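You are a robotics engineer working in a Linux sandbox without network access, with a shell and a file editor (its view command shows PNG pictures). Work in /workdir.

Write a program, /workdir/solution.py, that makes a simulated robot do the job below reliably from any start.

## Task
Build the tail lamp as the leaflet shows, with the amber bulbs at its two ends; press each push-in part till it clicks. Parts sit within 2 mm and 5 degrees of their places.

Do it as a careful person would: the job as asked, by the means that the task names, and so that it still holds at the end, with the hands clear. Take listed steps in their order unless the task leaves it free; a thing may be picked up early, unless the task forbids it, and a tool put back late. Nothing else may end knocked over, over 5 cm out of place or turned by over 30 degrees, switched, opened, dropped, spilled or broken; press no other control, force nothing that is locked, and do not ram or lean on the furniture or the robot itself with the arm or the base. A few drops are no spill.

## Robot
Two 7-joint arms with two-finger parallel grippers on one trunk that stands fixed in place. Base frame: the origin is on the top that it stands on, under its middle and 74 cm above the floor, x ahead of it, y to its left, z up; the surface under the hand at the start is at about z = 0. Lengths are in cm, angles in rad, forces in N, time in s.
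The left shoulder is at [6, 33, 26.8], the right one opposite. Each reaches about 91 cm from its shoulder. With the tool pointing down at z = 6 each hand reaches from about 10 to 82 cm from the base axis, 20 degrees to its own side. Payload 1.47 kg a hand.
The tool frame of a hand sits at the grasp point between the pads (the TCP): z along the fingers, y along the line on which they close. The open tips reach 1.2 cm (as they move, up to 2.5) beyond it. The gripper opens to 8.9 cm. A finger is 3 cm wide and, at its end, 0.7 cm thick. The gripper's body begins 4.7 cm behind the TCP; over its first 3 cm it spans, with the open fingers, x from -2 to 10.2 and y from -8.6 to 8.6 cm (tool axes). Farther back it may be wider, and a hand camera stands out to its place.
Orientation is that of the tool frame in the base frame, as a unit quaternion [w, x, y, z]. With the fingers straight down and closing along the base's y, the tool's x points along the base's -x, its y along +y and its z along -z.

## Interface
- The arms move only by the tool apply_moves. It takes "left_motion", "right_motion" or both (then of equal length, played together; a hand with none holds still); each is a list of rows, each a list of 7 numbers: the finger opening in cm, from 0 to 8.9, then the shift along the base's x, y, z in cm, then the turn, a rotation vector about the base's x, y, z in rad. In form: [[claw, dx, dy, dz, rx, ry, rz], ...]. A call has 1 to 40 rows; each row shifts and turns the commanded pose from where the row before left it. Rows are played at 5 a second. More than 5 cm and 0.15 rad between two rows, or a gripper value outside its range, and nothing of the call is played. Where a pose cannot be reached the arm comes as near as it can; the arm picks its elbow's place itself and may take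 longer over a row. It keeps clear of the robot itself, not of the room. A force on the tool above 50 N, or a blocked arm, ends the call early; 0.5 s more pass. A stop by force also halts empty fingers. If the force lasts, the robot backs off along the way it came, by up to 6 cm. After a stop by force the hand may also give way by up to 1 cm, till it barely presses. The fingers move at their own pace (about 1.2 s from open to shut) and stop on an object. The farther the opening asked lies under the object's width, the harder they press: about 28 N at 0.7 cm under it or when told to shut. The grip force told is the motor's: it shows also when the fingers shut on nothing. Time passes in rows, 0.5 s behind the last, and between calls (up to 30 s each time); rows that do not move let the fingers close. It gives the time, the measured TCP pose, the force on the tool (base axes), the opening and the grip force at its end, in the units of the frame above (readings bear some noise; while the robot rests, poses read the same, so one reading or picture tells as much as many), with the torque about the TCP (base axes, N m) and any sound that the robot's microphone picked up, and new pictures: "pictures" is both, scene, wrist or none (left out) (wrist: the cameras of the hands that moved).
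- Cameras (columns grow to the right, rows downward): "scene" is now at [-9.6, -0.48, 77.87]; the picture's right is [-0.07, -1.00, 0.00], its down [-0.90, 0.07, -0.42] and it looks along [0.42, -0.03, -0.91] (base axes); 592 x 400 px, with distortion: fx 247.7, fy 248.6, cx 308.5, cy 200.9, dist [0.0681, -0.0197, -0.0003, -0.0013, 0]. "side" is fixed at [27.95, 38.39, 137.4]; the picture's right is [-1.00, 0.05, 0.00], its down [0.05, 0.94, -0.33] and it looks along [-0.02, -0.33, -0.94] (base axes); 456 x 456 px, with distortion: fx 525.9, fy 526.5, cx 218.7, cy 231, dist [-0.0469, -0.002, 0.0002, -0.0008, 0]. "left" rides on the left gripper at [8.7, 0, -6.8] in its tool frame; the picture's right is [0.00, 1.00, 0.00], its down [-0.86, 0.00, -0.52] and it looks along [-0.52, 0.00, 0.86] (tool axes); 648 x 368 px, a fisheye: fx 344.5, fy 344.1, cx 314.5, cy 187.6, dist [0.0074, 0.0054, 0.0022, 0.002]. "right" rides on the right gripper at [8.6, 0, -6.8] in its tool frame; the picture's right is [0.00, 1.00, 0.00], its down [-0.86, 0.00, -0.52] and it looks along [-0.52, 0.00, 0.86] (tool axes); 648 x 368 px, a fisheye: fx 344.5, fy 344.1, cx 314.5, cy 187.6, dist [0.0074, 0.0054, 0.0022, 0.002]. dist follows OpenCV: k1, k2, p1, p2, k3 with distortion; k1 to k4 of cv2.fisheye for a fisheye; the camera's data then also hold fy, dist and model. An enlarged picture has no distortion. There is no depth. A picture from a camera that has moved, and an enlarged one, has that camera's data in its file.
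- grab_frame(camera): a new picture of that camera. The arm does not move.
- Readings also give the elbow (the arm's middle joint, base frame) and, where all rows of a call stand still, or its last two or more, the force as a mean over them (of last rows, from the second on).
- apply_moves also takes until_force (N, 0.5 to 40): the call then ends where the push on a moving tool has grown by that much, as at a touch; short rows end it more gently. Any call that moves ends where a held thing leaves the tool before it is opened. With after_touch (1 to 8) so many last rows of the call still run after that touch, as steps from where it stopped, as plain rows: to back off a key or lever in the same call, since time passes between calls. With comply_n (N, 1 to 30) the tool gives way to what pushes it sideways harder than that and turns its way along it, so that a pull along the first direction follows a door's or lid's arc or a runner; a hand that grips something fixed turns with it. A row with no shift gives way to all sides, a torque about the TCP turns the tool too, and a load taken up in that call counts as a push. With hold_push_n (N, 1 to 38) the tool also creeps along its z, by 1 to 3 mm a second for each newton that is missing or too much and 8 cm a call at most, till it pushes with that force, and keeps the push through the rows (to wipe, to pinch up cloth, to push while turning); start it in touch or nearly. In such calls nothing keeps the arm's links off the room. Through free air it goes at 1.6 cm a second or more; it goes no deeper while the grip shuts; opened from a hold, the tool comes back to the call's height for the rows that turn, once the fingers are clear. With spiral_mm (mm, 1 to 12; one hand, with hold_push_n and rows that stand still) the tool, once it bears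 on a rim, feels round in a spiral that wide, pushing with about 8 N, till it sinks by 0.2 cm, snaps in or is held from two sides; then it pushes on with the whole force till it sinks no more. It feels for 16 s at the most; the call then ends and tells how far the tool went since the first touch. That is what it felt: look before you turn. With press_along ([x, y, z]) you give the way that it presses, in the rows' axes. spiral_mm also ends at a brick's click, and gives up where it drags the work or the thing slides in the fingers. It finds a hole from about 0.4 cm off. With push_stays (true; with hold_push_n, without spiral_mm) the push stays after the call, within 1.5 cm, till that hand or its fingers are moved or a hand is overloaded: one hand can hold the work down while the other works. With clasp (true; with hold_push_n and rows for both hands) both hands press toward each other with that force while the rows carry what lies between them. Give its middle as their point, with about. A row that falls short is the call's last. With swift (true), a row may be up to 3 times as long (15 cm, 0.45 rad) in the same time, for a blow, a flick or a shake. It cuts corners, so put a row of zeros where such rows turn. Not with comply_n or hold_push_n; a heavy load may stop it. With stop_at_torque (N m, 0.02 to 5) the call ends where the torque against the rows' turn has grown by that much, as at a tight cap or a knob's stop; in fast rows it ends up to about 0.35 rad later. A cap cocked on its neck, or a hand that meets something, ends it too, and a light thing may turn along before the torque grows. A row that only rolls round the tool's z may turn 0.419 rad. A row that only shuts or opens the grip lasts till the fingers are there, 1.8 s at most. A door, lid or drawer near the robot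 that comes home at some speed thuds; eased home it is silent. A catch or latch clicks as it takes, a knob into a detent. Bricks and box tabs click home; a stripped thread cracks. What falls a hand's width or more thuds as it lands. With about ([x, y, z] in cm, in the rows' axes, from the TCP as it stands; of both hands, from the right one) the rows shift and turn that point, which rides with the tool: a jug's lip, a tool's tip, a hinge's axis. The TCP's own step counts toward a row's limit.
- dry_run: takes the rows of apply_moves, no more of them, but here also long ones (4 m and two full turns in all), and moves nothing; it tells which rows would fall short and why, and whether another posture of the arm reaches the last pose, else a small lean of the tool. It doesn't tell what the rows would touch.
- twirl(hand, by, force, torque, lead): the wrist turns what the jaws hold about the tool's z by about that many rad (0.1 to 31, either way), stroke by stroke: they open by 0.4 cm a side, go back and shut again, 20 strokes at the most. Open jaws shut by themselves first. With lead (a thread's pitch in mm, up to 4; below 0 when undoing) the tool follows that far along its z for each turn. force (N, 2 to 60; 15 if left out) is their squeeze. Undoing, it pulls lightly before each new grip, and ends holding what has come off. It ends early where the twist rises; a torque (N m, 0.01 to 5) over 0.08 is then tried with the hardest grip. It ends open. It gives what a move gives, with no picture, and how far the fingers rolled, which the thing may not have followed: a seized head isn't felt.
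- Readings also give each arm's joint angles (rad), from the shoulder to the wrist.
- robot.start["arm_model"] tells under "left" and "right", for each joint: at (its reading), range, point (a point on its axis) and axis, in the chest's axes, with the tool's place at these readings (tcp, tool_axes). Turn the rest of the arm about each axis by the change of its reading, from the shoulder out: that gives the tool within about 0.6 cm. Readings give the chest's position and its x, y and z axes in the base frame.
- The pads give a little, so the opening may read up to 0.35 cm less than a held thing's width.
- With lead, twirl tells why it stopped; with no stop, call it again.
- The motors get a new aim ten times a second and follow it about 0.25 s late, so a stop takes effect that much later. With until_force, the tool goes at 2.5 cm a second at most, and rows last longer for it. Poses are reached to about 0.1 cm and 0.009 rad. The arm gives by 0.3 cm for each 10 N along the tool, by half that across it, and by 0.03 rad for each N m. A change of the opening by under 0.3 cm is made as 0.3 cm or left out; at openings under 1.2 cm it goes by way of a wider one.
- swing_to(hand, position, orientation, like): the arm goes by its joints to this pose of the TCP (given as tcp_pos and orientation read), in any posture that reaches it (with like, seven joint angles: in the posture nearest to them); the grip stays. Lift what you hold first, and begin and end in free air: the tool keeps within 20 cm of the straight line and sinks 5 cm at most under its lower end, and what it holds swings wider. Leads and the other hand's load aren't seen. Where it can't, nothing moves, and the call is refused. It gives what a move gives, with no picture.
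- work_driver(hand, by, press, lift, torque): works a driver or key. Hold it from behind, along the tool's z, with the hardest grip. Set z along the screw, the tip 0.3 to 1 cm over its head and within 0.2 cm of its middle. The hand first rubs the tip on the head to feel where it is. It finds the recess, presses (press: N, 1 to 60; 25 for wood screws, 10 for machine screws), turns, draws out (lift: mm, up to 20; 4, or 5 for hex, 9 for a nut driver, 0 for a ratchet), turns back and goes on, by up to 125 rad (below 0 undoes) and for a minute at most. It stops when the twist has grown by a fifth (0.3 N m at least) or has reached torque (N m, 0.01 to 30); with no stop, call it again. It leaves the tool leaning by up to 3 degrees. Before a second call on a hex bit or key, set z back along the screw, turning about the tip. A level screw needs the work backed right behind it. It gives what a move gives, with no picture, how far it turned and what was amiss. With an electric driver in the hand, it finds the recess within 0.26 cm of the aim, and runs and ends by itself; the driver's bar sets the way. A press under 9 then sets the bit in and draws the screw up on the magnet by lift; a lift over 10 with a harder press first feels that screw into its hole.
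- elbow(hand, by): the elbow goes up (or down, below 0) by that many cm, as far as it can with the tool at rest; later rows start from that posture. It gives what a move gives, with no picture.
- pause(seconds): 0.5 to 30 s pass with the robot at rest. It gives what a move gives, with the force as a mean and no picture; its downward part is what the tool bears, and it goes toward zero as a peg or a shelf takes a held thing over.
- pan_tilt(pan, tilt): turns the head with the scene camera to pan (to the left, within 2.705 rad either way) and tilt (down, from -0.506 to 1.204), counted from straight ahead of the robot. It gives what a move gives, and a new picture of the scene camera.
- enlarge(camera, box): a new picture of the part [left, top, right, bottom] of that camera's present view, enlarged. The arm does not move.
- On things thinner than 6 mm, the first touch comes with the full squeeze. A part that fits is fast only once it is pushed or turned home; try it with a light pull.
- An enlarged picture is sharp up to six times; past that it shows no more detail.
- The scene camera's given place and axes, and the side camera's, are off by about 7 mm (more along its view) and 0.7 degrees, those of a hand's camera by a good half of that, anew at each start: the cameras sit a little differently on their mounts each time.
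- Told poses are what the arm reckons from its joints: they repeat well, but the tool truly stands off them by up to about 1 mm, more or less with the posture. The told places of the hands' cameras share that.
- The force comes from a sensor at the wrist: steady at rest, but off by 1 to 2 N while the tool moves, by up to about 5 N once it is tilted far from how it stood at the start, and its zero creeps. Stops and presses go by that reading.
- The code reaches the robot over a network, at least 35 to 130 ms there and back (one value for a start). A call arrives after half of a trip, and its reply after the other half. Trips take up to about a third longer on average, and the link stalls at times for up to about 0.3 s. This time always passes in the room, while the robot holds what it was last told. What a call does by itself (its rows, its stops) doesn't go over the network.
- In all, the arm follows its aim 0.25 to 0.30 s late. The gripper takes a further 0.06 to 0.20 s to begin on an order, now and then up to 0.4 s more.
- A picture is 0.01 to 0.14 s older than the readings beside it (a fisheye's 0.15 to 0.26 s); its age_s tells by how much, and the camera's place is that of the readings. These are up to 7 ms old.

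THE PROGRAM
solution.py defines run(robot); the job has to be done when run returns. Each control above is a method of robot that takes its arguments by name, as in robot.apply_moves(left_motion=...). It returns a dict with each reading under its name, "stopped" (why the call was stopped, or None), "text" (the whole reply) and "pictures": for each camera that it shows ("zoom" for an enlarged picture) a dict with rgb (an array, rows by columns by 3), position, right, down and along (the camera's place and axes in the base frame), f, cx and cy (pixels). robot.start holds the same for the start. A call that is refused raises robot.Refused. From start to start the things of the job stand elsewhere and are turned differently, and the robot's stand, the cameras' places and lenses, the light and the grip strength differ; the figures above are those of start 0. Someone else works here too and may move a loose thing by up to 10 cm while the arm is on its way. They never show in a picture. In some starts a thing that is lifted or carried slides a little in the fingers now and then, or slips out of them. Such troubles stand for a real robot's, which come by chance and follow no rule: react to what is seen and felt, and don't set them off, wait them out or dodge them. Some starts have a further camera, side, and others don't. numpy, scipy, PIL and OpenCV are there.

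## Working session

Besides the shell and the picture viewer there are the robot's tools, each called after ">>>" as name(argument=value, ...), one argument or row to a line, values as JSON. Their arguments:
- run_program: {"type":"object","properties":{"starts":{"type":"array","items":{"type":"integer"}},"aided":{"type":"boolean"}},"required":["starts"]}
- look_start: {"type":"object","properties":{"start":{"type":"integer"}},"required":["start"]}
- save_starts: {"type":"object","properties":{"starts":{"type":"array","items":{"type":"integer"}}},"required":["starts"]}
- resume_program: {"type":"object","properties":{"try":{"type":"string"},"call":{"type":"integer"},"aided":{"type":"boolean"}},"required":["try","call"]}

Start 0 reads:
clock: 0.0
left_tcp_pos: [38.98, 3.89, 27.86]
left_orientation: [0.0, 0.0, 1.0, 0.0]
left_force: [0.0, 0.0, 0.0]
left_ft_torque: [0.0, 0.0, 0.0]
left_gripper_width: 8.88
left_grip_force: 0.0
left_joint angles: [0.703, -0.127, 0.017, 2.033, 0.002, 1.234, -2.421]
left_elbow: [7.09, 32.0, 56.5]
right_tcp_pos: [44.75, -37.53, 25.69]
right_orientation: [0.0, 0.0, 1.0, 0.0]
right_force: [0.0, 0.0, 0.0]
right_ft_torque: [0.0, 0.0, 0.0]
right_gripper_width: 8.88
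right_grip_force: 0.1
right_joint angles: [-0.997, -0.412, 0.768, 2.239, 0.3, 1.222, 2.765]
right_elbow: [4.61, -24.09, 55.2]
chest position: [-0.01, -0.0, 26.8]
chest axes: [[1.0, 0.0, 0.0], [0.0, 1.0, 0.0], [0.0, 0.0, 1.0]]
head pan, tilt: [-0.075, 1.134]
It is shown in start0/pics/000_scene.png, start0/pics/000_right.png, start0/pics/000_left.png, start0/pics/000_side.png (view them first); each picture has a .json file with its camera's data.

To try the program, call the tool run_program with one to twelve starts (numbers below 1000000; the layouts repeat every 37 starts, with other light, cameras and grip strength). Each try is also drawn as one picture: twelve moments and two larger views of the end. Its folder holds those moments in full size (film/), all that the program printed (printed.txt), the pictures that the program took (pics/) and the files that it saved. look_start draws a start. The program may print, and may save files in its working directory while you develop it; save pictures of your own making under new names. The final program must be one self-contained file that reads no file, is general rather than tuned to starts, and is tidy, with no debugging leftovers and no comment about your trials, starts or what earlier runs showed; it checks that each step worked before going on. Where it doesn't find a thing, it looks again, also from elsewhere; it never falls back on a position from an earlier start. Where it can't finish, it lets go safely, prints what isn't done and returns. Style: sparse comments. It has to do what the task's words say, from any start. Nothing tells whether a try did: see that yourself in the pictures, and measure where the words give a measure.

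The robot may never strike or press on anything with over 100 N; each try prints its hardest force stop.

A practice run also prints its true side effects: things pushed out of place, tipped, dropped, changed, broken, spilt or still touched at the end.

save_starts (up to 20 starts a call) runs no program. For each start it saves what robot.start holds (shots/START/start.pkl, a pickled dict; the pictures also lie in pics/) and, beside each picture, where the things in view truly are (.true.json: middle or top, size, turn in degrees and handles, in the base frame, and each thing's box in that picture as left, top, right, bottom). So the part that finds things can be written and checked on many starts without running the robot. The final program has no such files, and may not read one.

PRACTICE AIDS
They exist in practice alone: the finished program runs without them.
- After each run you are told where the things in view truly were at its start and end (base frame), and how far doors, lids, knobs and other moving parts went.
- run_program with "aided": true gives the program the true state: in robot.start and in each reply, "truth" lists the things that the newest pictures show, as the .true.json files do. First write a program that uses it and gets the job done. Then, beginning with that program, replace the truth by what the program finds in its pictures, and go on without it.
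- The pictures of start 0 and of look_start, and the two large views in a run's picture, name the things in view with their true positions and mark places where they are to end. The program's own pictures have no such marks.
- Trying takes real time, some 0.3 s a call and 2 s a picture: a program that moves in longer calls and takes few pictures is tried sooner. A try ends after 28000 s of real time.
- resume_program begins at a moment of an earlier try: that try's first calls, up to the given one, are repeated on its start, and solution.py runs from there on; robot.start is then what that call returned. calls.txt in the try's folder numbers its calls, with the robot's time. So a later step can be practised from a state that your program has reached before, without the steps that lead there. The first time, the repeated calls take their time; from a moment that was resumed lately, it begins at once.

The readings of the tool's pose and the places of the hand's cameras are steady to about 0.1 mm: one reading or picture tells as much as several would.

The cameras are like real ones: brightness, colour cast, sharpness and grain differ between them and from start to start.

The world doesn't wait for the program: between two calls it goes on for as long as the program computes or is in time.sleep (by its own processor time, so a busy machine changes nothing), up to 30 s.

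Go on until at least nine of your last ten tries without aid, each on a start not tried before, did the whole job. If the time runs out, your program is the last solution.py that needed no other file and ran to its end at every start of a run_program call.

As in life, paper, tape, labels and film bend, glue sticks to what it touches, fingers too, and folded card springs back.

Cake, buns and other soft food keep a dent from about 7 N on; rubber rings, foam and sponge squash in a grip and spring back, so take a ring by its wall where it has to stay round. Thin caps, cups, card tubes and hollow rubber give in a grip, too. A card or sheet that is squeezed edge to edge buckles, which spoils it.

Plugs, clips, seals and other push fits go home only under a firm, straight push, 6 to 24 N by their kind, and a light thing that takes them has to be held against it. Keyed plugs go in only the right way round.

```bash
cd /workdir; ls -laR . | head -50; for f in start0/pics/*.json; do echo $f; cat $f; echo; done; nproc; python3 -V
```

```text
.:
total 16
drwxr-xr-x  4 agent agent 4096 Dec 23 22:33 .
drwxr-xr-x 22 root  root  4096 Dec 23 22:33 ..
drwxr-xr-x  2 agent agent 4096 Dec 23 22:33 pics
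drwxr-xr-x  3 agent agent 4096 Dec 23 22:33 start0

./pics:
total 8
drwxr-xr-x 2 agent agent 4096 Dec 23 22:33 .
drwxr-xr-x 4 agent agent 4096 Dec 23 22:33 ..

./start0:
total 12
drwxr-xr-x 3 agent agent 4096 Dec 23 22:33 .
drwxr-xr-x 4 agent agent 4096 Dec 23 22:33 ..
drwxr-xr-x 2 agent agent 4096 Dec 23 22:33 pics

./start0/pics:
total 1324
drwxr-xr-x 2 agent agent   4096 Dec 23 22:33 .
drwxr-xr-x 3 agent agent   4096 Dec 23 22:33 ..
-rw-r--r-- 1 agent agent    262 Jan  1  1970 000_left.json
-rw-r--r-- 1 agent agent 362899 Jan  1  1970 000_left.png
-rw-r--r-- 1 agent agent    257 Jan  1  1970 000_right.json
-rw-r--r-- 1 agent agent 317608 Jan  1  1970 000_right.png
-rw-r--r-- 1 agent agent    274 Jan  1  1970 000_scene.json
-rw-r--r-- 1 agent agent 357577 Jan  1  1970 000_scene.png
-rw-r--r-- 1 agent agent    271 Jan  1  1970 000_side.json
-rw-r--r-- 1 agent agent 285896 Jan  1  1970 000_side.png
start0/pics/000_left.json
{"position": [30.32, 3.82, 34.5], "right": [-0.0, 1.0, 0.0005], "down": [0.8556, -0.0003, 0.5175], "along": [0.5175, 0.0005, -0.8556], "f": 344.5, "cx": 314.5, "cy": 187.6, "fy": 344.1, "dist": [0.0074, 0.0054, 0.0022, 0.002], "model": "fisheye", "age_s": 0.184}
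start0/pics/000_right.json
{"position": [36.14, -37.62, 32.47], "right": [-0.0, 1.0, -0.0], "down": [0.8556, -0.0, 0.5176], "along": [0.5176, 0.0, -0.8556], "f": 344.5, "cx": 314.5, "cy": 187.6, "fy": 344.1, "dist": [0.0074, 0.0054, 0.0022, 0.002], "model": "fisheye", "age_s": 0.204}
start0/pics/000_scene.json
{"position": [-9.6, -0.48, 77.87], "right": [-0.0745, -0.9972, 0.0], "down": [-0.9036, 0.0675, -0.423], "along": [0.4218, -0.0315, -0.9061], "f": 247.7, "cx": 308.5, "cy": 200.9, "fy": 248.6, "dist": [0.0681, -0.0197, -0.0003, -0.0013, 0], "model": "radial", "age_s": 0.024}
start0/pics/000_side.json
{"position": [27.95, 38.39, 137.4], "right": [-0.9986, 0.053, 0.0], "down": [0.05, 0.9425, -0.3305], "along": [-0.0175, -0.3301, -0.9438], "f": 525.9, "cx": 218.7, "cy": 231.0, "fy": 526.5, "dist": [-0.0469, -0.002, 0.0002, -0.0008, 0], "model": "radial", "age_s": 0.046}
2
Python 3.13.15
```

View /workdir/start0/pics/000_scene.png

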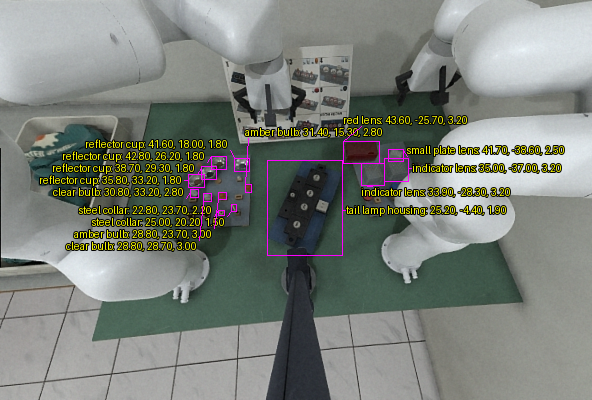

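View /workdir/start0/pics/000_right.png

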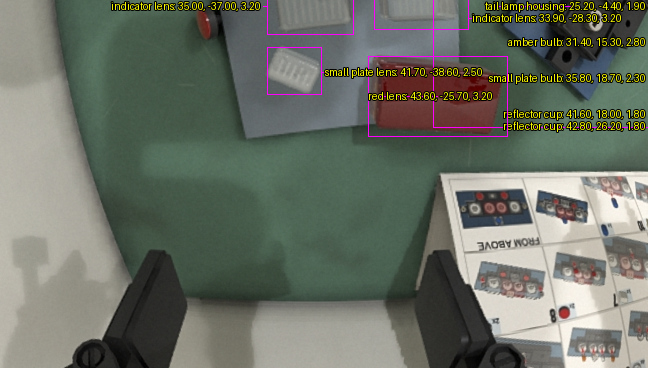

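View /workdir/start0/pics/000_left.png

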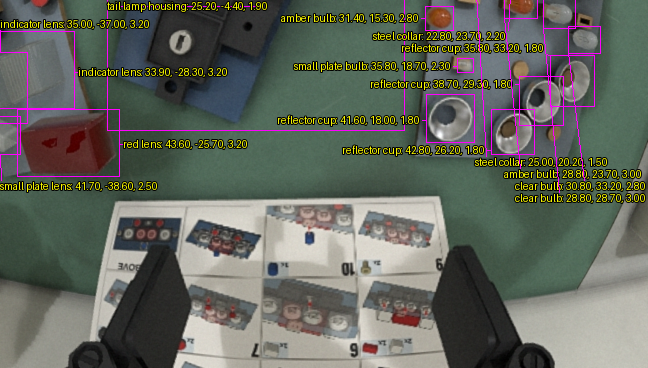

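View /workdir/start0/pics/000_side.png

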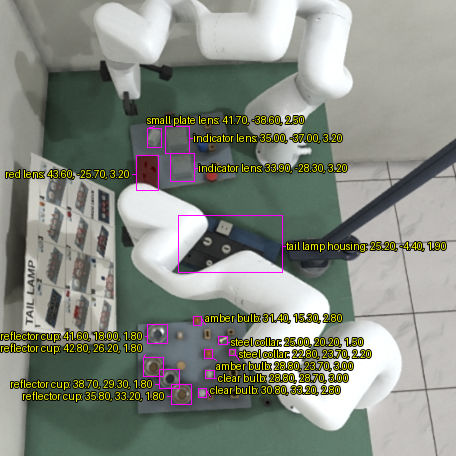

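>>> save_starts(
  starts=[0,1,2,3,4,5,6,7,8,9,10,11,12,13,14,15,16,17,18,19],
)

```text
shots/0: start.pkl, pics/000_scene.true.json, pics/000_right.true.json, pics/000_left.true.json, pics/000_side.true.json
shots/1: start.pkl, pics/000_scene.true.json, pics/000_right.true.json, pics/000_left.true.json, pics/000_side.true.json
shots/2: start.pkl, pics/000_scene.true.json, pics/000_right.true.json, pics/000_left.true.json, pics/000_side.true.json
shots/3: start.pkl, pics/000_scene.true.json, pics/000_right.true.json, pics/000_left.true.json, pics/000_side.true.json
shots/4: start.pkl, pics/000_scene.true.json, pics/000_right.true.json, pics/000_left.true.json, pics/000_side.true.json
shots/5: start.pkl, pics/000_scene.true.json, pics/000_right.true.json, pics/000_left.true.json, pics/000_side.true.json
shots/6: start.pkl, pics/000_scene.true.json, pics/000_right.true.json, pics/000_left.true.json, pics/000_side.true.json
shots/7: start.pkl, pics/000_scene.true.json, pics/000_right.true.json, pics/000_left.true.json, pics/000_side.true.json
shots/8: start.pkl, pics/000_scene.true.json, pics/000_right.true.json, pics/000_left.true.json, pics/000_side.true.json
shots/9: start.pkl, pics/000_scene.true.json, pics/000_right.true.json, pics/000_left.true.json, pics/000_side.true.json
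shots/10: start.pkl, pics/000_scene.true.json, pics/000_right.true.json, pics/000_left.true.json, pics/000_side.true.json
shots/11: start.pkl, pics/000_scene.true.json, pics/000_right.true.json, pics/000_left.true.json, pics/000_side.true.json
shots/12: start.pkl, pics/000_scene.true.json, pics/000_right.true.json, pics/000_left.true.json, pics/000_side.true.json
shots/13: start.pkl, pics/000_scene.true.json, pics/000_right.true.json, pics/000_left.true.json, pics/000_side.true.json
shots/14: start.pkl, pics/000_scene.true.json, pics/000_right.true.json, pics/000_left.true.json, pics/000_side.true.json
shots/15: start.pkl, pics/000_scene.true.json, pics/000_right.true.json, pics/000_left.true.json, pics/000_side.true.json
shots/16: start.pkl, pics/000_scene.true.json, pics/000_right.true.json, pics/000_left.true.json, pics/000_side.true.json
shots/17: start.pkl, pics/000_scene.true.json, pics/000_right.true.json, pics/000_left.true.json, pics/000_side.true.json
shots/18: start.pkl, pics/000_scene.true.json, pics/000_right.true.json, pics/000_left.true.json, pics/000_side.true.json
shots/19: start.pkl, pics/000_scene.true.json, pics/000_right.true.json, pics/000_left.true.json, pics/000_side.true.json
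```

>>> look_start(
  start=1,
)

```text
clock: 0.0
left_tcp_pos: [46.28, 1.17, 30.19]
left_orientation: [0.001, 0.0, 1.0, 0.0]
left_force: [0.0, 0.0, 0.0]
left_ft_torque: [0.0, 0.0, 0.0]
left_gripper_width: 8.87
left_grip_force: 0.0
left_joint angles: [0.457, 0.119, 0.227, 1.689, -0.028, 1.335, -2.452]
left_elbow: [13.19, 28.19, 55.29]
right_tcp_pos: [41.31, -36.66, 29.07]
right_orientation: [0.0, 0.0, 1.0, 0.0]
right_force: [0.0, 0.0, 0.0]
right_ft_torque: [0.0, 0.0, 0.0]
right_gripper_width: 8.87
right_grip_force: 0.1
right_joint angles: [-0.972, -0.576, 0.688, 2.253, 0.361, 1.367, 2.697]
right_elbow: [1.71, -20.81, 53.6]
chest position: [0.01, 0.0, 26.81]
chest axes: [[1.0, 0.0, 0.0], [0.0, 1.0, 0.0], [0.0, 0.0, 1.0]]
head pan, tilt: [0.012, 1.105]
pictures: runs/002_start1/pics/000_scene.png, runs/002_start1/pics/000_right.png, runs/002_start1/pics/000_left.png, runs/002_start1/pics/000_side.png
```

```bash
cd /workdir; ls shots/0/pics; for c in scene left right side; do echo == $c; cat shots/0/pics/000_$c.true.json; echo; done; python3 -c "
import pickle
d=pickle.load(open('shots/0/start.pkl','rb'))
for k,v in d.items():
    if k=='pictures':
        for c,p in v.items(): print(c,{a:(b if a!='rgb' else b.shape) for a,b in p.items()})
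    else: print(k,':',v)
"; pip list 2>/dev/null
```

```text
000_left.json
000_left.png
000_left.true.json
000_right.json
000_right.png
000_right.true.json
000_scene.json
000_scene.png
000_scene.true.json
000_side.json
000_side.png
000_side.true.json
== scene
{"time_s": 0.0, "things": [{"name": "tail lamp housing", "centre": [25.2, -4.4, 1.9], "size": [32.0, 15.6, 3.8], "yaw": 155.0, "tilt": 0, "foot_top_z": [0.0, 3.8], "box": [267, 160, 342, 255]}, {"name": "reflector cup", "centre": [38.7, 29.3, 1.8], "size": [4.8, 4.8, 1.8], "yaw": -94.0, "tilt": 0, "foot_top_z": [0.9, 2.7], "box": [201, 166, 216, 179]}, {"name": "reflector cup", "centre": [42.8, 26.2, 1.8], "size": [4.8, 4.8, 1.8], "yaw": -90.0, "tilt": 0, "foot_top_z": [0.9, 2.7], "box": [211, 156, 226, 169]}, {"name": "reflector cup", "centre": [35.8, 33.2, 1.8], "size": [4.8, 4.8, 1.8], "yaw": -90.0, "tilt": 0, "foot_top_z": [0.9, 2.7], "box": [188, 174, 204, 187]}, {"name": "reflector cup", "centre": [41.6, 18.0, 1.8], "size": [4.8, 4.8, 1.8], "yaw": 106.0, "tilt": 0, "foot_top_z": [0.9, 2.7], "box": [234, 158, 249, 171]}, {"name": "steel collar", "centre": [22.8, 23.7, 2.2], "size": [1.6, 1.6, 2.2], "yaw": -90.0, "tilt": 0, "foot_top_z": [1.1, 3.3], "box": [218, 210, 224, 215]}, {"name": "steel collar", "centre": [25.0, 20.2, 1.5], "size": [1.6, 1.6, 2.2], "yaw": 111.0, "tilt": 76, "foot_top_z": [0.3, 2.7], "box": [231, 204, 236, 211]}, {"name": "amber bulb", "centre": [28.8, 23.7, 3.0], "size": [2.0, 2.0, 3.7], "yaw": -90.0, "tilt": 0, "foot_top_z": [1.1, 4.8], "box": [218, 192, 226, 199]}, {"name": "clear bulb", "centre": [30.8, 33.2, 2.8], "size": [2.0, 2.0, 3.7], "yaw": 51.0, "tilt": 0, "foot_top_z": [0.9, 4.6], "box": [190, 189, 198, 197]}, {"name": "clear bulb", "centre": [28.8, 28.7, 3.0], "size": [2.0,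 2.0, 3.7], "yaw": -90.0, "tilt": 0, "foot_top_z": [1.1, 4.8], "box": [203, 193, 211, 201]}, {"name": "amber bulb", "centre": [31.4, 15.3, 2.8], "size": [2.0, 2.0, 3.7], "yaw": 148.0, "tilt": 0, "foot_top_z": [0.9, 4.6], "box": [245, 184, 251, 192]}, {"name": "small plate bulb", "centre": [35.8, 18.7, 2.3], "size": [1.1, 1.1, 2.4], "yaw": -90.0, "tilt": 0, "foot_top_z": [1.1, 3.5]}, {"name": "red lens", "centre": [43.6, -25.7, 3.2], "size": [11.4, 5.8, 4.5], "yaw": 89.0, "tilt": 0, "foot_top_z": [0.9, 5.4], "box": [343, 141, 379, 163]}, {"name": "indicator lens", "centre": [33.9, -28.3, 3.2], "size": [5.8, 5.8, 4.5], "yaw": -83.0, "tilt": 0, "foot_top_z": [0.9, 5.4], "box": [361, 163, 384, 185]}, {"name": "indicator lens", "centre": [35.0, -37.0, 3.2], "size": [5.8, 5.8, 4.5], "yaw": -83.0, "tilt": 0, "foot_top_z": [0.9, 5.4], "box": [384, 158, 408, 181]}, {"name": "small plate lens", "centre": [41.7, -38.6, 2.5], "size": [4.2, 2.6, 3.2], "yaw": 65.0, "tilt": 0, "foot_top_z": [0.9, 4.1], "box": [388, 149, 403, 161]}]}
== left
{"time_s": 0.0, "things": [{"name": "tail lamp housing", "centre": [25.2, -4.4, 1.9], "size": [32.0, 15.6, 3.8], "yaw": 155.0, "tilt": 0, "foot_top_z": [0.0, 3.8], "box": [107, -212, 404, 130]}, {"name": "reflector cup", "centre": [38.7, 29.3, 1.8], "size": [4.8, 4.8, 1.8], "yaw": -94.0, "tilt": 0, "foot_top_z": [0.9, 2.7], "box": [519, 76, 563, 125]}, {"name": "reflector cup", "centre": [42.8, 26.2, 1.8], "size": [4.8, 4.8, 1.8], "yaw": -90.0, "tilt": 0, "foot_top_z": [0.9, 2.7], "box": [491, 109, 534, 154]}, {"name": "reflector cup", "centre": [35.8, 33.2, 1.8], "size": [4.8, 4.8, 1.8], "yaw": -90.0, "tilt": 0, "foot_top_z": [0.9, 2.7], "box": [550, 55, 594, 106]}, {"name": "reflector cup", "centre": [41.6, 18.0, 1.8], "size": [4.8, 4.8, 1.8], "yaw":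 106.0, "tilt": 0, "foot_top_z": [0.9, 2.7], "box": [426, 94, 474, 142]}, {"name": "steel collar", "centre": [22.8, 23.7, 2.2], "size": [1.6, 1.6, 2.2], "yaw": -90.0, "tilt": 0, "foot_top_z": [1.1, 3.3], "box": [512, -66, 536, -42]}, {"name": "steel collar", "centre": [25.0, 20.2, 1.5], "size": [1.6, 1.6, 2.2], "yaw": 111.0, "tilt": 76, "foot_top_z": [0.3, 2.7], "box": [475, -52, 498, -23]}, {"name": "amber bulb", "centre": [28.8, 23.7, 3.0], "size": [2.0, 2.0, 3.7], "yaw": -90.0, "tilt": 0, "foot_top_z": [1.1, 4.8], "box": [504, -10, 537, 18]}, {"name": "clear bulb", "centre": [30.8, 33.2, 2.8], "size": [2.0, 2.0, 3.7], "yaw": 51.0, "tilt": 0, "foot_top_z": [0.9, 4.6], "box": [568, 26, 600, 53]}, {"name": "clear bulb", "centre": [28.8, 28.7, 3.0], "size": [2.0, 2.0, 3.7], "yaw": -90.0, "tilt": 0, "foot_top_z": [1.1, 4.8], "box": [543, -1, 575, 28]}, {"name": "amber bulb", "centre": [31.4, 15.3, 2.8], "size": [2.0, 2.0, 3.7], "yaw": 148.0, "tilt": 0, "foot_top_z": [0.9, 4.6], "box": [425, 6, 453, 30]}, {"name": "small plate bulb", "centre": [35.8, 18.7, 2.3], "size": [1.1, 1.1, 2.4], "yaw": -90.0, "tilt": 0, "foot_top_z": [1.1, 3.5], "box": [457, 58, 473, 72]}, {"name": "red lens", "centre": [43.6, -25.7, 3.2], "size": [11.4, 5.8, 4.5], "yaw": 89.0, "tilt": 0, "foot_top_z": [0.9, 5.4], "box": [17, 109, 119, 176]}, {"name": "indicator lens", "centre": [33.9, -28.3, 3.2], "size": [5.8, 5.8, 4.5], "yaw": -83.0, "tilt": 0, "foot_top_z": [0.9, 5.4], "box": [-9, 31, 74, 108]}, {"name": "indicator lens", "centre": [35.0, -37.0, 3.2], "size": [5.8, 5.8, 4.5], "yaw": -83.0, "tilt": 0, "foot_top_z": [0.9, 5.4], "box": [-45, 52, 27, 123]}, {"name": "small plate lens", "centre": [41.7, -38.6, 2.5], "size": [4.2, 2.6, 3.2], "yaw": 65.0, "tilt": 0, "foot_top_z": [0.9, 4.1], "box": [-18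, 116, 20, 154]}]}
== right
{"time_s": 0.0, "things": [{"name": "tail lamp housing", "centre": [25.2, -4.4, 1.9], "size": [32.0, 15.6, 3.8], "yaw": 155.0, "tilt": 0, "foot_top_z": [0.0, 3.8], "box": [433, -203, 714, 127]}, {"name": "reflector cup", "centre": [38.7, 29.3, 1.8], "size": [4.8, 4.8, 1.8], "yaw": -94.0, "tilt": 0, "foot_top_z": [0.9, 2.7]}, {"name": "reflector cup", "centre": [42.8, 26.2, 1.8], "size": [4.8, 4.8, 1.8], "yaw": -90.0, "tilt": 0, "foot_top_z": [0.9, 2.7], "box": [695, 107, 715, 143]}, {"name": "reflector cup", "centre": [35.8, 33.2, 1.8], "size": [4.8, 4.8, 1.8], "yaw": -90.0, "tilt": 0, "foot_top_z": [0.9, 2.7]}, {"name": "reflector cup", "centre": [41.6, 18.0, 1.8], "size": [4.8, 4.8, 1.8], "yaw": 106.0, "tilt": 0, "foot_top_z": [0.9, 2.7], "box": [673, 92, 702, 133]}, {"name": "steel collar", "centre": [22.8, 23.7, 2.2], "size": [1.6, 1.6, 2.2], "yaw": -90.0, "tilt": 0, "foot_top_z": [1.1, 3.3]}, {"name": "steel collar", "centre": [25.0, 20.2, 1.5], "size": [1.6, 1.6, 2.2], "yaw": 111.0, "tilt": 76, "foot_top_z": [0.3, 2.7]}, {"name": "amber bulb", "centre": [28.8, 23.7, 3.0], "size": [2.0, 2.0, 3.7], "yaw": -90.0, "tilt": 0, "foot_top_z": [1.1, 4.8]}, {"name": "clear bulb", "centre": [30.8, 33.2, 2.8], "size": [2.0, 2.0, 3.7], "yaw": 51.0, "tilt": 0, "foot_top_z": [0.9, 4.6]}, {"name": "clear bulb", "centre": [28.8, 28.7, 3.0], "size": [2.0, 2.0, 3.7], "yaw": -90.0, "tilt": 0, "foot_top_z": [1.1, 4.8]}, {"name": "amber bulb", "centre": [31.4, 15.3, 2.8], "size": [2.0, 2.0, 3.7], "yaw": 148.0, "tilt": 0, "foot_top_z": [0.9, 4.6], "box": [685, 29, 702, 52]}, {"name": "small plate bulb", "centre": [35.8, 18.7, 2.3], "size": [1.1, 1.1, 2.4], "yaw": -90.0, "tilt": 0, "foot_top_z": [1.1, 3.5], "box": [696, 71, 708, 84]}, {"name": "red lens", "centre":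 [43.6, -25.7, 3.2], "size": [11.4, 5.8, 4.5], "yaw": 89.0, "tilt": 0, "foot_top_z": [0.9, 5.4], "box": [368, 56, 507, 136]}, {"name": "indicator lens", "centre": [33.9, -28.3, 3.2], "size": [5.8, 5.8, 4.5], "yaw": -83.0, "tilt": 0, "foot_top_z": [0.9, 5.4], "box": [374, -57, 468, 29]}, {"name": "indicator lens", "centre": [35.0, -37.0, 3.2], "size": [5.8, 5.8, 4.5], "yaw": -83.0, "tilt": 0, "foot_top_z": [0.9, 5.4], "box": [267, -46, 353, 34]}, {"name": "small plate lens", "centre": [41.7, -38.6, 2.5], "size": [4.2, 2.6, 3.2], "yaw": 65.0, "tilt": 0, "foot_top_z": [0.9, 4.1], "box": [267, 47, 321, 94]}]}
== side
{"time_s": 0.0, "things": [{"name": "tail lamp housing", "centre": [25.2, -4.4, 1.9], "size": [32.0, 15.6, 3.8], "yaw": 155.0, "tilt": 0, "foot_top_z": [0.0, 3.8], "box": [178, 215, 282, 272]}, {"name": "reflector cup", "centre": [38.7, 29.3, 1.8], "size": [4.8, 4.8, 1.8], "yaw": -94.0, "tilt": 0, "foot_top_z": [0.9, 2.7], "box": [159, 369, 179, 388]}, {"name": "reflector cup", "centre": [42.8, 26.2, 1.8], "size": [4.8, 4.8, 1.8], "yaw": -90.0, "tilt": 0, "foot_top_z": [0.9, 2.7], "box": [143, 357, 163, 376]}, {"name": "reflector cup", "centre": [35.8, 33.2, 1.8], "size": [4.8, 4.8, 1.8], "yaw": -90.0, "tilt": 0, "foot_top_z": [0.9, 2.7], "box": [171, 384, 191, 404]}, {"name": "reflector cup", "centre": [41.6, 18.0, 1.8], "size": [4.8, 4.8, 1.8], "yaw": 106.0, "tilt": 0, "foot_top_z": [0.9, 2.7], "box": [147, 324, 167, 343]}, {"name": "steel collar", "centre": [22.8, 23.7, 2.2], "size": [1.6, 1.6, 2.2], "yaw": -90.0, "tilt": 0, "foot_top_z": [1.1, 3.3], "box": [229, 349, 235, 355]}, {"name": "steel collar", "centre": [25.0, 20.2, 1.5], "size": [1.6, 1.6, 2.2], "yaw": 111.0, "tilt": 76, "foot_top_z": [0.3, 2.7], "box": [218, 336, 227, 344]}, {"name": "amber bulb",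 "centre": [28.8, 23.7, 3.0], "size": [2.0, 2.0, 3.7], "yaw": -90.0, "tilt": 0, "foot_top_z": [1.1, 4.8], "box": [204, 349, 212, 358]}, {"name": "clear bulb", "centre": [30.8, 33.2, 2.8], "size": [2.0, 2.0, 3.7], "yaw": 51.0, "tilt": 0, "foot_top_z": [0.9, 4.6], "box": [198, 388, 206, 397]}, {"name": "clear bulb", "centre": [28.8, 28.7, 3.0], "size": [2.0, 2.0, 3.7], "yaw": -90.0, "tilt": 0, "foot_top_z": [1.1, 4.8], "box": [205, 370, 214, 378]}, {"name": "amber bulb", "centre": [31.4, 15.3, 2.8], "size": [2.0, 2.0, 3.7], "yaw": 148.0, "tilt": 0, "foot_top_z": [0.9, 4.6], "box": [193, 316, 201, 325]}, {"name": "small plate bulb", "centre": [35.8, 18.7, 2.3], "size": [1.1, 1.1, 2.4], "yaw": -90.0, "tilt": 0, "foot_top_z": [1.1, 3.5]}, {"name": "red lens", "centre": [43.6, -25.7, 3.2], "size": [11.4, 5.8, 4.5], "yaw": 89.0, "tilt": 0, "foot_top_z": [0.9, 5.4], "box": [136, 155, 158, 190]}, {"name": "indicator lens", "centre": [33.9, -28.3, 3.2], "size": [5.8, 5.8, 4.5], "yaw": -83.0, "tilt": 0, "foot_top_z": [0.9, 5.4], "box": [170, 153, 194, 181]}, {"name": "indicator lens", "centre": [35.0, -37.0, 3.2], "size": [5.8, 5.8, 4.5], "yaw": -83.0, "tilt": 0, "foot_top_z": [0.9, 5.4], "box": [165, 126, 189, 153]}, {"name": "small plate lens", "centre": [41.7, -38.6, 2.5], "size": [4.2, 2.6, 3.2], "yaw": 65.0, "tilt": 0, "foot_top_z": [0.9, 4.1], "box": [147, 128, 161, 147]}]}
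stopped : None
text : clock: 0.0
left_tcp_pos: [38.98, 3.89, 27.86]
left_orientation: [0.0, 0.0, 1.0, 0.0]
left_force: [0.0, 0.0, 0.0]
left_ft_torque: [0.0, 0.0, 0.0]
left_gripper_width: 8.88
left_grip_force: 0.0
left_joint angles: [0.703, -0.127, 0.017, 2.033, 0.002, 1.234, -2.421]
left_elbow: [7.09, 32.0, 56.5]
right_tcp_pos: [44.75, -37.53, 25.69]
right_orientation: [0.0, 0.0, 1.0, 0.0]
right_force: [0.0, 0.0, 0.0]
right_ft_torque: [0.0, 0.0, 0.0]
right_gripper_width: 8.88
right_grip_force: 0.1
right_joint angles: [-0.997, -0.412, 0.768, 2.239, 0.3, 1.222, 2.765]
right_elbow: [4.61, -24.09, 55.2]
chest position: [-0.01, -0.0, 26.8]
chest axes: [[1.0, 0.0, 0.0], [0.0, 1.0, 0.0], [0.0, 0.0, 1.0]]
head pan, tilt: [-0.075, 1.134]
clock : 0.0
left_tcp_pos : [38.98, 3.89, 27.86]
left_orientation : [0.0, 0.0, 1.0, 0.0]
left_force : [0.0, 0.0, 0.0]
left_ft_torque : [0.0, 0.0, 0.0]
left_gripper_width : 8.88
left_grip_force : 0.0
left_joint angles : [0.703, -0.127, 0.017, 2.033, 0.002, 1.234, -2.421]
left_elbow : [7.09, 32.0, 56.5]
right_tcp_pos : [44.75, -37.53, 25.69]
right_orientation : [0.0, 0.0, 1.0, 0.0]
right_force : [0.0, 0.0, 0.0]
right_ft_torque : [0.0, 0.0, 0.0]
right_gripper_width : 8.88
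right_grip_force : 0.1
right_joint angles : [-0.997, -0.412, 0.768, 2.239, 0.3, 1.222, 2.765]
right_elbow : [4.61, -24.09, 55.2]
chest position : [-0.01, -0.0, 26.8]
chest axes : [[1.0, 0.0, 0.0], [0.0, 1.0, 0.0], [0.0, 0.0, 1.0]]
head pan, tilt : [-0.075, 1.134]
scene {'position': array([-9.6 , -0.48, 77.87]), 'right': array([-0.0745, -0.9972,  0.    ]), 'down': array([-0.9036,  0.0675, -0.423 ]), 'along': array([ 0.4218, -0.0315, -0.9061]), 'f': 247.7, 'cx': 308.5, 'cy': 200.9, 'fy': 248.6, 'dist': array([ 0.0681, -0.0197, -0.0003, -0.0013,  0.    ]), 'model': 'radial', 'age_s': 0.024, 'rgb': (400, 592, 3)}
right {'position': array([ 36.14, -37.62,  32.47]), 'right': array([-0.,  1., -0.]), 'down': array([ 0.8556, -0.    ,  0.5176]), 'along': array([ 0.5176,  0.    , -0.8556]), 'f': 344.5, 'cx': 314.5, 'cy': 187.6, 'fy': 344.1, 'dist': array([0.0074, 0.0054, 0.0022, 0.002 ]), 'model': 'fisheye', 'age_s': 0.204, 'rgb': (368, 648, 3)}
left {'position': array([30.32,  3.82, 34.5 ]), 'right': array([-0.e+00,  1.e+00,  5.e-04]), 'down': array([ 8.556e-01, -3.000e-04,  5.175e-01]), 'along': array([ 5.175e-01,  5.000e-04, -8.556e-01]), 'f': 344.5, 'cx': 314.5, 'cy': 187.6, 'fy': 344.1, 'dist': array([0.0074, 0.0054, 0.0022, 0.002 ]), 'model': 'fisheye', 'age_s': 0.184, 'rgb': (368, 648, 3)}
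side {'position': array([ 27.95,  38.39, 137.4 ]), 'right': array([-0.9986,  0.053 ,  0.    ]), 'down': array([ 0.05  ,  0.9425, -0.3305]), 'along': array([-0.0175, -0.3301, -0.9438]), 'f': 525.9, 'cx': 218.7, 'cy': 231.0, 'fy': 526.5, 'dist': array([-0.0469, -0.002 ,  0.0002, -0.0008,  0.    ]), 'model': 'radial', 'age_s': 0.046, 'rgb': (456, 456, 3)}
arm_model : {'left': {'at': [0.70389, -0.12689, 0.01815, 2.03401, 0.00244, 1.23465, -2.42007], 'range': [[-3.05433, 3.05433], [-2.02458, 2.05949], [-3.05433, 3.05433], [-0.05236, 3.15905], [-3.05433, 3.05433], [-1.65806, 3.10669], [-3.05433, 3.05433]], 'point': [[6.0, 33.0, 0.0], [6.0, 33.0, 0.0], [3.17, 35.4, 29.07], [7.08, 31.96, 29.73], [33.27, 8.91, 25.74], [33.27, 8.91, 25.74], [38.98, 3.89, 16.04]], 'axis': [[0.0, 0.0, -1.0], [0.6472, 0.7623, 0.0], [0.0965, -0.0819, -0.992], [0.6608, 0.7505, 0.0023], [-0.709, 0.6232, 0.3301], [0.6602, 0.7511, 0.0], [0.0002, -0.0002, 1.0]], 'slides': [False, False, False, False, False, False, False], 'tcp': [38.98, 3.9, 1.06], 'tool_axes': [[-1.0, -0.0004, 0.0002], [-0.0004, 1.0, 0.0002], [-0.0002, 0.0002, -1.0]]}, 'right': {'at': [-0.99571, -0.41155, 0.76847, 2.23996, 0.3002, 1.22086, 2.76443], 'range': [[-3.05433, 3.05433], [-2.02458, 2.05949], [-3.05433, 3.05433], [-0.05236, 3.15905], [-3.05433, 3.05433], [-1.65806, 3.10669], [-3.05433, 3.05433]], 'point': [[6.0, -33.0, 0.0], [6.0, -33.0, 0.0], [-0.38, -23.16, 26.86], [4.57, -24.08, 28.37], [37.69, -34.72, 23.58], [37.69, -34.72, 23.58], [44.76, -37.51, 13.88]], 'axis': [[0.0, 0.0, 1.0], [0.8392, 0.5438, 0.0], [-0.2176, 0.3358, 0.9165], [0.257, 0.9255, -0.2781], [0.8735, -0.3456, -0.3429], [0.3678, 0.9299, -0.0003], [-0.0001, -0.0002, -1.0]], 'slides': [False, False, False, False, False, False, False], 'tcp': [44.75, -37.52, -1.1],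 'tool_axes': [[-1.0, -0.0005, 0.0001], [-0.0005, 1.0, -0.0002], [-0.0001, -0.0002, -1.0]]}}
```

View /workdir/runs/002_start1/pics/000_scene.png

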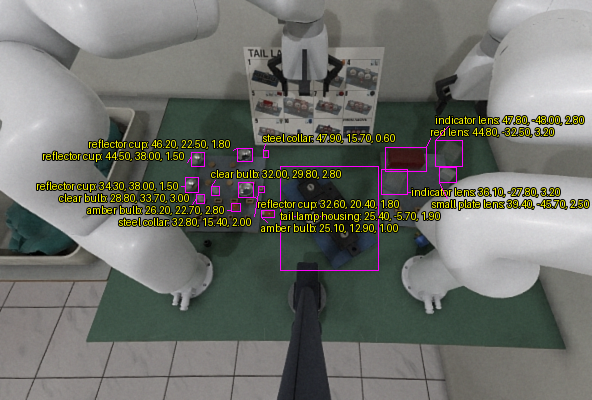

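```bash
cd /workdir; cat > solution.py <<'EOF'
import numpy as np
def run(robot):
    r = robot.apply_moves(left_motion=[[8.9,0,4,1,0,0,0]]*10, right_motion=[[8.9,0,-1,1,0,0,0]]*10, pictures="both")
    print(r['text'])
    for box in ([220,35,360,150],[225,40,295,95],[290,40,360,95],[225,90,295,145],[290,90,360,145],[260,150,350,260],[180,145,270,235],[335,130,425,215]):
        r = robot.enlarge(camera="scene", box=box)
        print(r['text'], {k:(v if k!='rgb' else v.shape) for k,v in r['pictures']['zoom'].items()})
EOF
python3 - <<'EOF'
import cv2,numpy as np
ims=[cv2.imread(f'/workdir/shots/{i}/pics/000_scene.png') for i in range(12)]
g=np.vstack([np.hstack(ims[i*3:i*3+3]) for i in range(4)])
cv2.imwrite('/workdir/pics/m.png',g)
EOF
```

```text
(no output)
```

>>> run_program(
  starts=[0],
  aided=true,
)

```text
start 0: the program ran to its end; ended at 3 s after 9 calls; force stops 0; side effects: none; picture: runs/003_start0/film.png
truly, at the start (base frame, cm): tail lamp housing middle [25.2, -4.4, 1.9], turned 155.0 degrees; reflector cup middle [38.7, 29.3, 1.8], turned -94.0 degrees; reflector cup middle [42.8, 26.2, 1.8], turned -90.0 degrees; reflector cup middle [35.8, 33.2, 1.8], turned -90.0 degrees; reflector cup middle [41.6, 18.0, 1.8], turned 106.0 degrees; steel collar middle [22.8, 23.7, 2.2], turned -90.0 degrees; steel collar middle [25.0, 20.2, 1.5], turned 111.0 degrees; amber bulb middle [28.8, 23.7, 3.0], turned -90.0 degrees; clear bulb middle [30.8, 33.2, 2.8], turned 51.0 degrees; clear bulb middle [28.8, 28.7, 3.0], turned -90.0 degrees; amber bulb middle [31.4, 15.3, 2.8], turned 148.0 degrees; small plate bulb middle [35.8, 18.7, 2.3], turned -90.0 degrees; red lens middle [43.6, -25.7, 3.2], turned 89.0 degrees; indicator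 lens middle [33.9, -28.3, 3.2], turned -83.0 degrees; indicator lens middle [35.0, -37.0, 3.2], turned -83.0 degrees; small plate lens middle [41.7, -38.6, 2.5], turned 65.0 degrees
truly, at the end (base frame, cm): tail lamp housing middle [25.2, -4.4, 1.9], turned 155.0 degrees; reflector cup middle [38.7, 29.3, 1.8], turned -94.0 degrees; reflector cup middle [42.8, 26.2, 1.8], turned -90.0 degrees; reflector cup middle [35.8, 33.2, 1.8], turned -90.0 degrees; reflector cup middle [41.6, 18.0, 1.8], turned 106.0 degrees; steel collar middle [22.8, 23.7, 2.2], turned -90.0 degrees; steel collar middle [25.0, 20.2, 1.5], turned 111.0 degrees; amber bulb middle [28.8, 23.7, 3.0], turned -90.0 degrees; clear bulb middle [30.8, 33.2, 2.8], turned 51.0 degrees; clear bulb middle [28.8, 28.7, 3.0], turned -90.0 degrees; amber bulb middle [31.4, 15.3, 2.8], turned 148.0 degrees; small plate bulb middle [35.8, 18.7, 2.3], turned -90.0 degrees; red lens middle [43.6, -25.7, 3.2], turned 89.0 degrees; indicator lens middle [33.9, -28.3, 3.2], turned -83.0 degrees; indicator lens middle [35.0, -37.0, 3.2], turned -83.0 degrees; small plate lens middle [41.7, -38.6, 2.5], turned 65.0 degrees
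.8]
chest axes: [[1.0, 0.0, 0.0], [0.0, 1.0, 0.0], [0.0, 0.0, 1.0]]
head pan, tilt: [-0.075, 1.134]
3.60 times; it has an f, cx and cy of its own {'position': array([-9.6 , -0.47, 77.87]), 'right': array([-0.0745, -0.9972,  0.    ]), 'down': array([-0.9036,  0.0675, -0.423 ]), 'along': array([ 0.4218, -0.0315, -0.9061]), 'f': 890.8, 'cx': 360.9, 'cy': 579.2, 'age_s': 0.048, 'rgb': (399, 592, 3)}
7.54 times; it has an f, cx and cy of its own {'position': array([-9.6 , -0.48, 77.87]), 'right': array([-0.0745, -0.9972,  0.    ]), 'down': array([-0.9036,  0.0675, -0.423 ]), 'along': array([ 0.4218, -0.0315, -0.9061]), 'f': 1868.0, 'cx': 653.8, 'cy': 1179.5, 'age_s': 0.038, 'rgb': (399, 592, 3)}
7.62 times; it has an f, cx and cy of its own {'position': array([-9.6 , -0.48, 77.87]), 'right': array([-0.0745, -0.9972,  0.    ]), 'down': array([-0.9036,  0.0675, -0.423 ]), 'along': array([ 0.4218, -0.0315, -0.9061]), 'f': 1887.7, 'cx': 171.6, 'cy': 1191.9, 'age_s': 0.028, 'rgb': (399, 592, 3)}
7.39 times; it has an f, cx and cy of its own {'position': array([-9.6 , -0.48, 77.87]), 'right': array([-0.0745, -0.9972,  0.    ]), 'down': array([-0.9036,  0.0675, -0.423 ]), 'along': array([ 0.4218, -0.0315, -0.9061]), 'f': 1829.8, 'cx': 649.7, 'cy': 805.4, 'age_s': 0.019, 'rgb': (399, 592, 3)}
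7.42 times; it has an f, cx and cy of its own {'position': array([-9.6 , -0.48, 77.87]), 'right': array([-0.0745, -0.9972,  0.    ]), 'down': array([-0.9036,  0.0675, -0.423 ]), 'along': array([ 0.4218, -0.0315, -0.9061]), 'f': 1837.9, 'cx': 174.0, 'cy': 809.6, 'age_s': 0.019, 'rgb': (399, 592, 3)}
3.65 times; it has an f, cx and cy of its own {'position': array([-9.6 , -0.48, 77.87]), 'right': array([-0.0745, -0.9972,  0.    ]), 'down': array([-0.9036,  0.0675, -0.423 ]), 'along': array([ 0.4218, -0.0315, -0.9061]), 'f': 905.0, 'cx': 308.5, 'cy': 184.5, 'age_s': 0.042, 'rgb': (399, 592, 3)}
4.47 times; it has an f, cx and cy of its own {'position': array([-9.6 , -0.48, 77.87]), 'right': array([-0.0745, -0.9972,  0.    ]), 'down': array([-0.9036,  0.0675, -0.423 ]), 'along': array([ 0.4218, -0.0315, -0.9061]), 'f': 1107.6, 'cx': 663.7, 'cy': 247.4, 'age_s': 0.032, 'rgb': (399, 592, 3)}
4.74 times; it has an f, cx and cy of its own {'position': array([-9.6 , -0.48, 77.87]), 'right': array([-0.0745, -0.9972,  0.    ]), 'down': array([-0.9036,  0.0675, -0.423 ]), 'along': array([ 0.4218, -0.0315, -0.9061]), 'f': 1173.0, 'cx': -39.1, 'cy': 332.3, 'age_s': 0.022, 'rgb': (399, 592, 3)}
```

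View /workdir/pics/m.png

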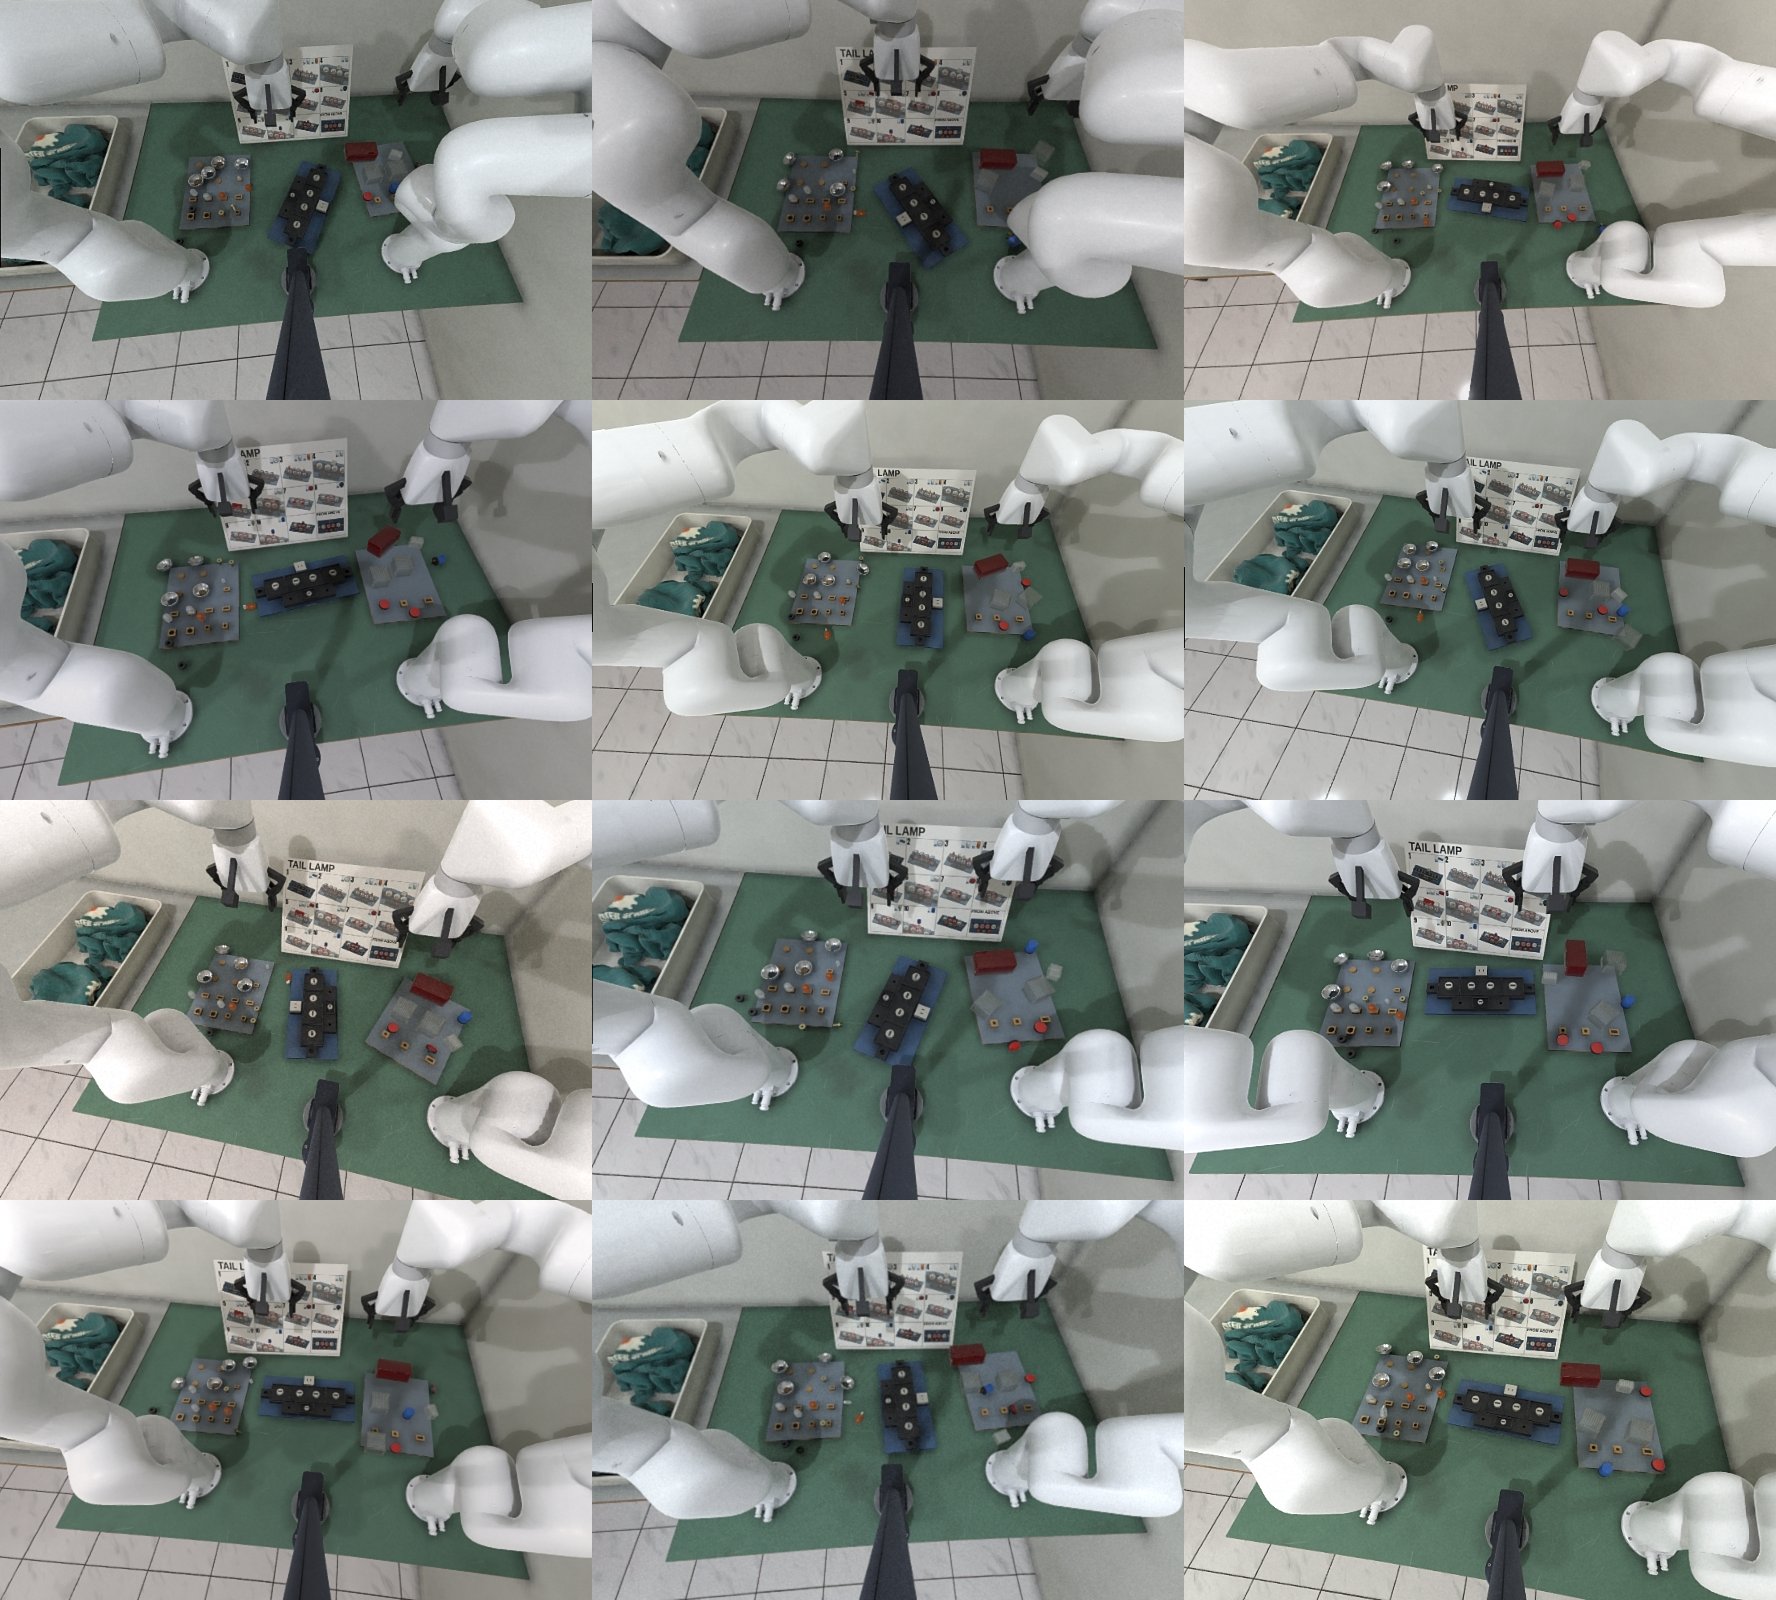

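```bash
cd /workdir; ls runs/003_start0 runs/003_start0/*/; cat runs/003_start0/calls.txt; python3 - <<'EOF'
import cv2,numpy as np,glob
fs=sorted(glob.glob('/workdir/runs/003_start0/pics/*zoom*.png'))
ims=[cv2.imread(f) for f in fs]
g=np.vstack([np.hstack(ims[1:3]),np.hstack(ims[3:5])])
cv2.imwrite('/workdir/pics/m.png',cv2.resize(g,None,fx=1.4,fy=1.4,interpolation=cv2.INTER_CUBIC))
g=np.vstack([np.hstack([ims[0],ims[5]]),np.hstack(ims[6:8])])
cv2.imwrite('/workdir/pics/m2.png',cv2.resize(g,None,fx=1.4,fy=1.4,interpolation=cv2.INTER_CUBIC))
EOF
```

```text
runs/003_start0:
calls.txt
film
film.png
pics
printed.txt
solution.py

runs/003_start0/film/:
00_0s.png
01_0s.png
02_0s.png
03_3s.png
04_3s.png
05_3s.png
06_3s.png
07_3s.png
08_3s.png
09_3s.png
10_3s.png
11_3s.png

runs/003_start0/pics/:
000_left.json
000_left.png
000_right.json
000_right.png
000_scene.json
000_scene.png
000_side.json
000_side.png
001_left.json
001_left.png
001_right.json
001_right.png
001_scene.json
001_scene.png
002_zoom.json
002_zoom.png
003_zoom.json
003_zoom.png
004_zoom.json
004_zoom.png
005_zoom.json
005_zoom.png
006_zoom.json
006_zoom.png
007_zoom.json
007_zoom.png
008_zoom.json
008_zoom.png
009_zoom.json
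009_zoom.png
1 2.6 s apply_moves
2 2.7 s enlarge
3 2.8 s enlarge
4 2.9 s enlarge
5 3.0 s enlarge
6 3.1 s enlarge
7 3.2 s enlarge
8 3.3 s enlarge
9 3.4 s enlarge
```

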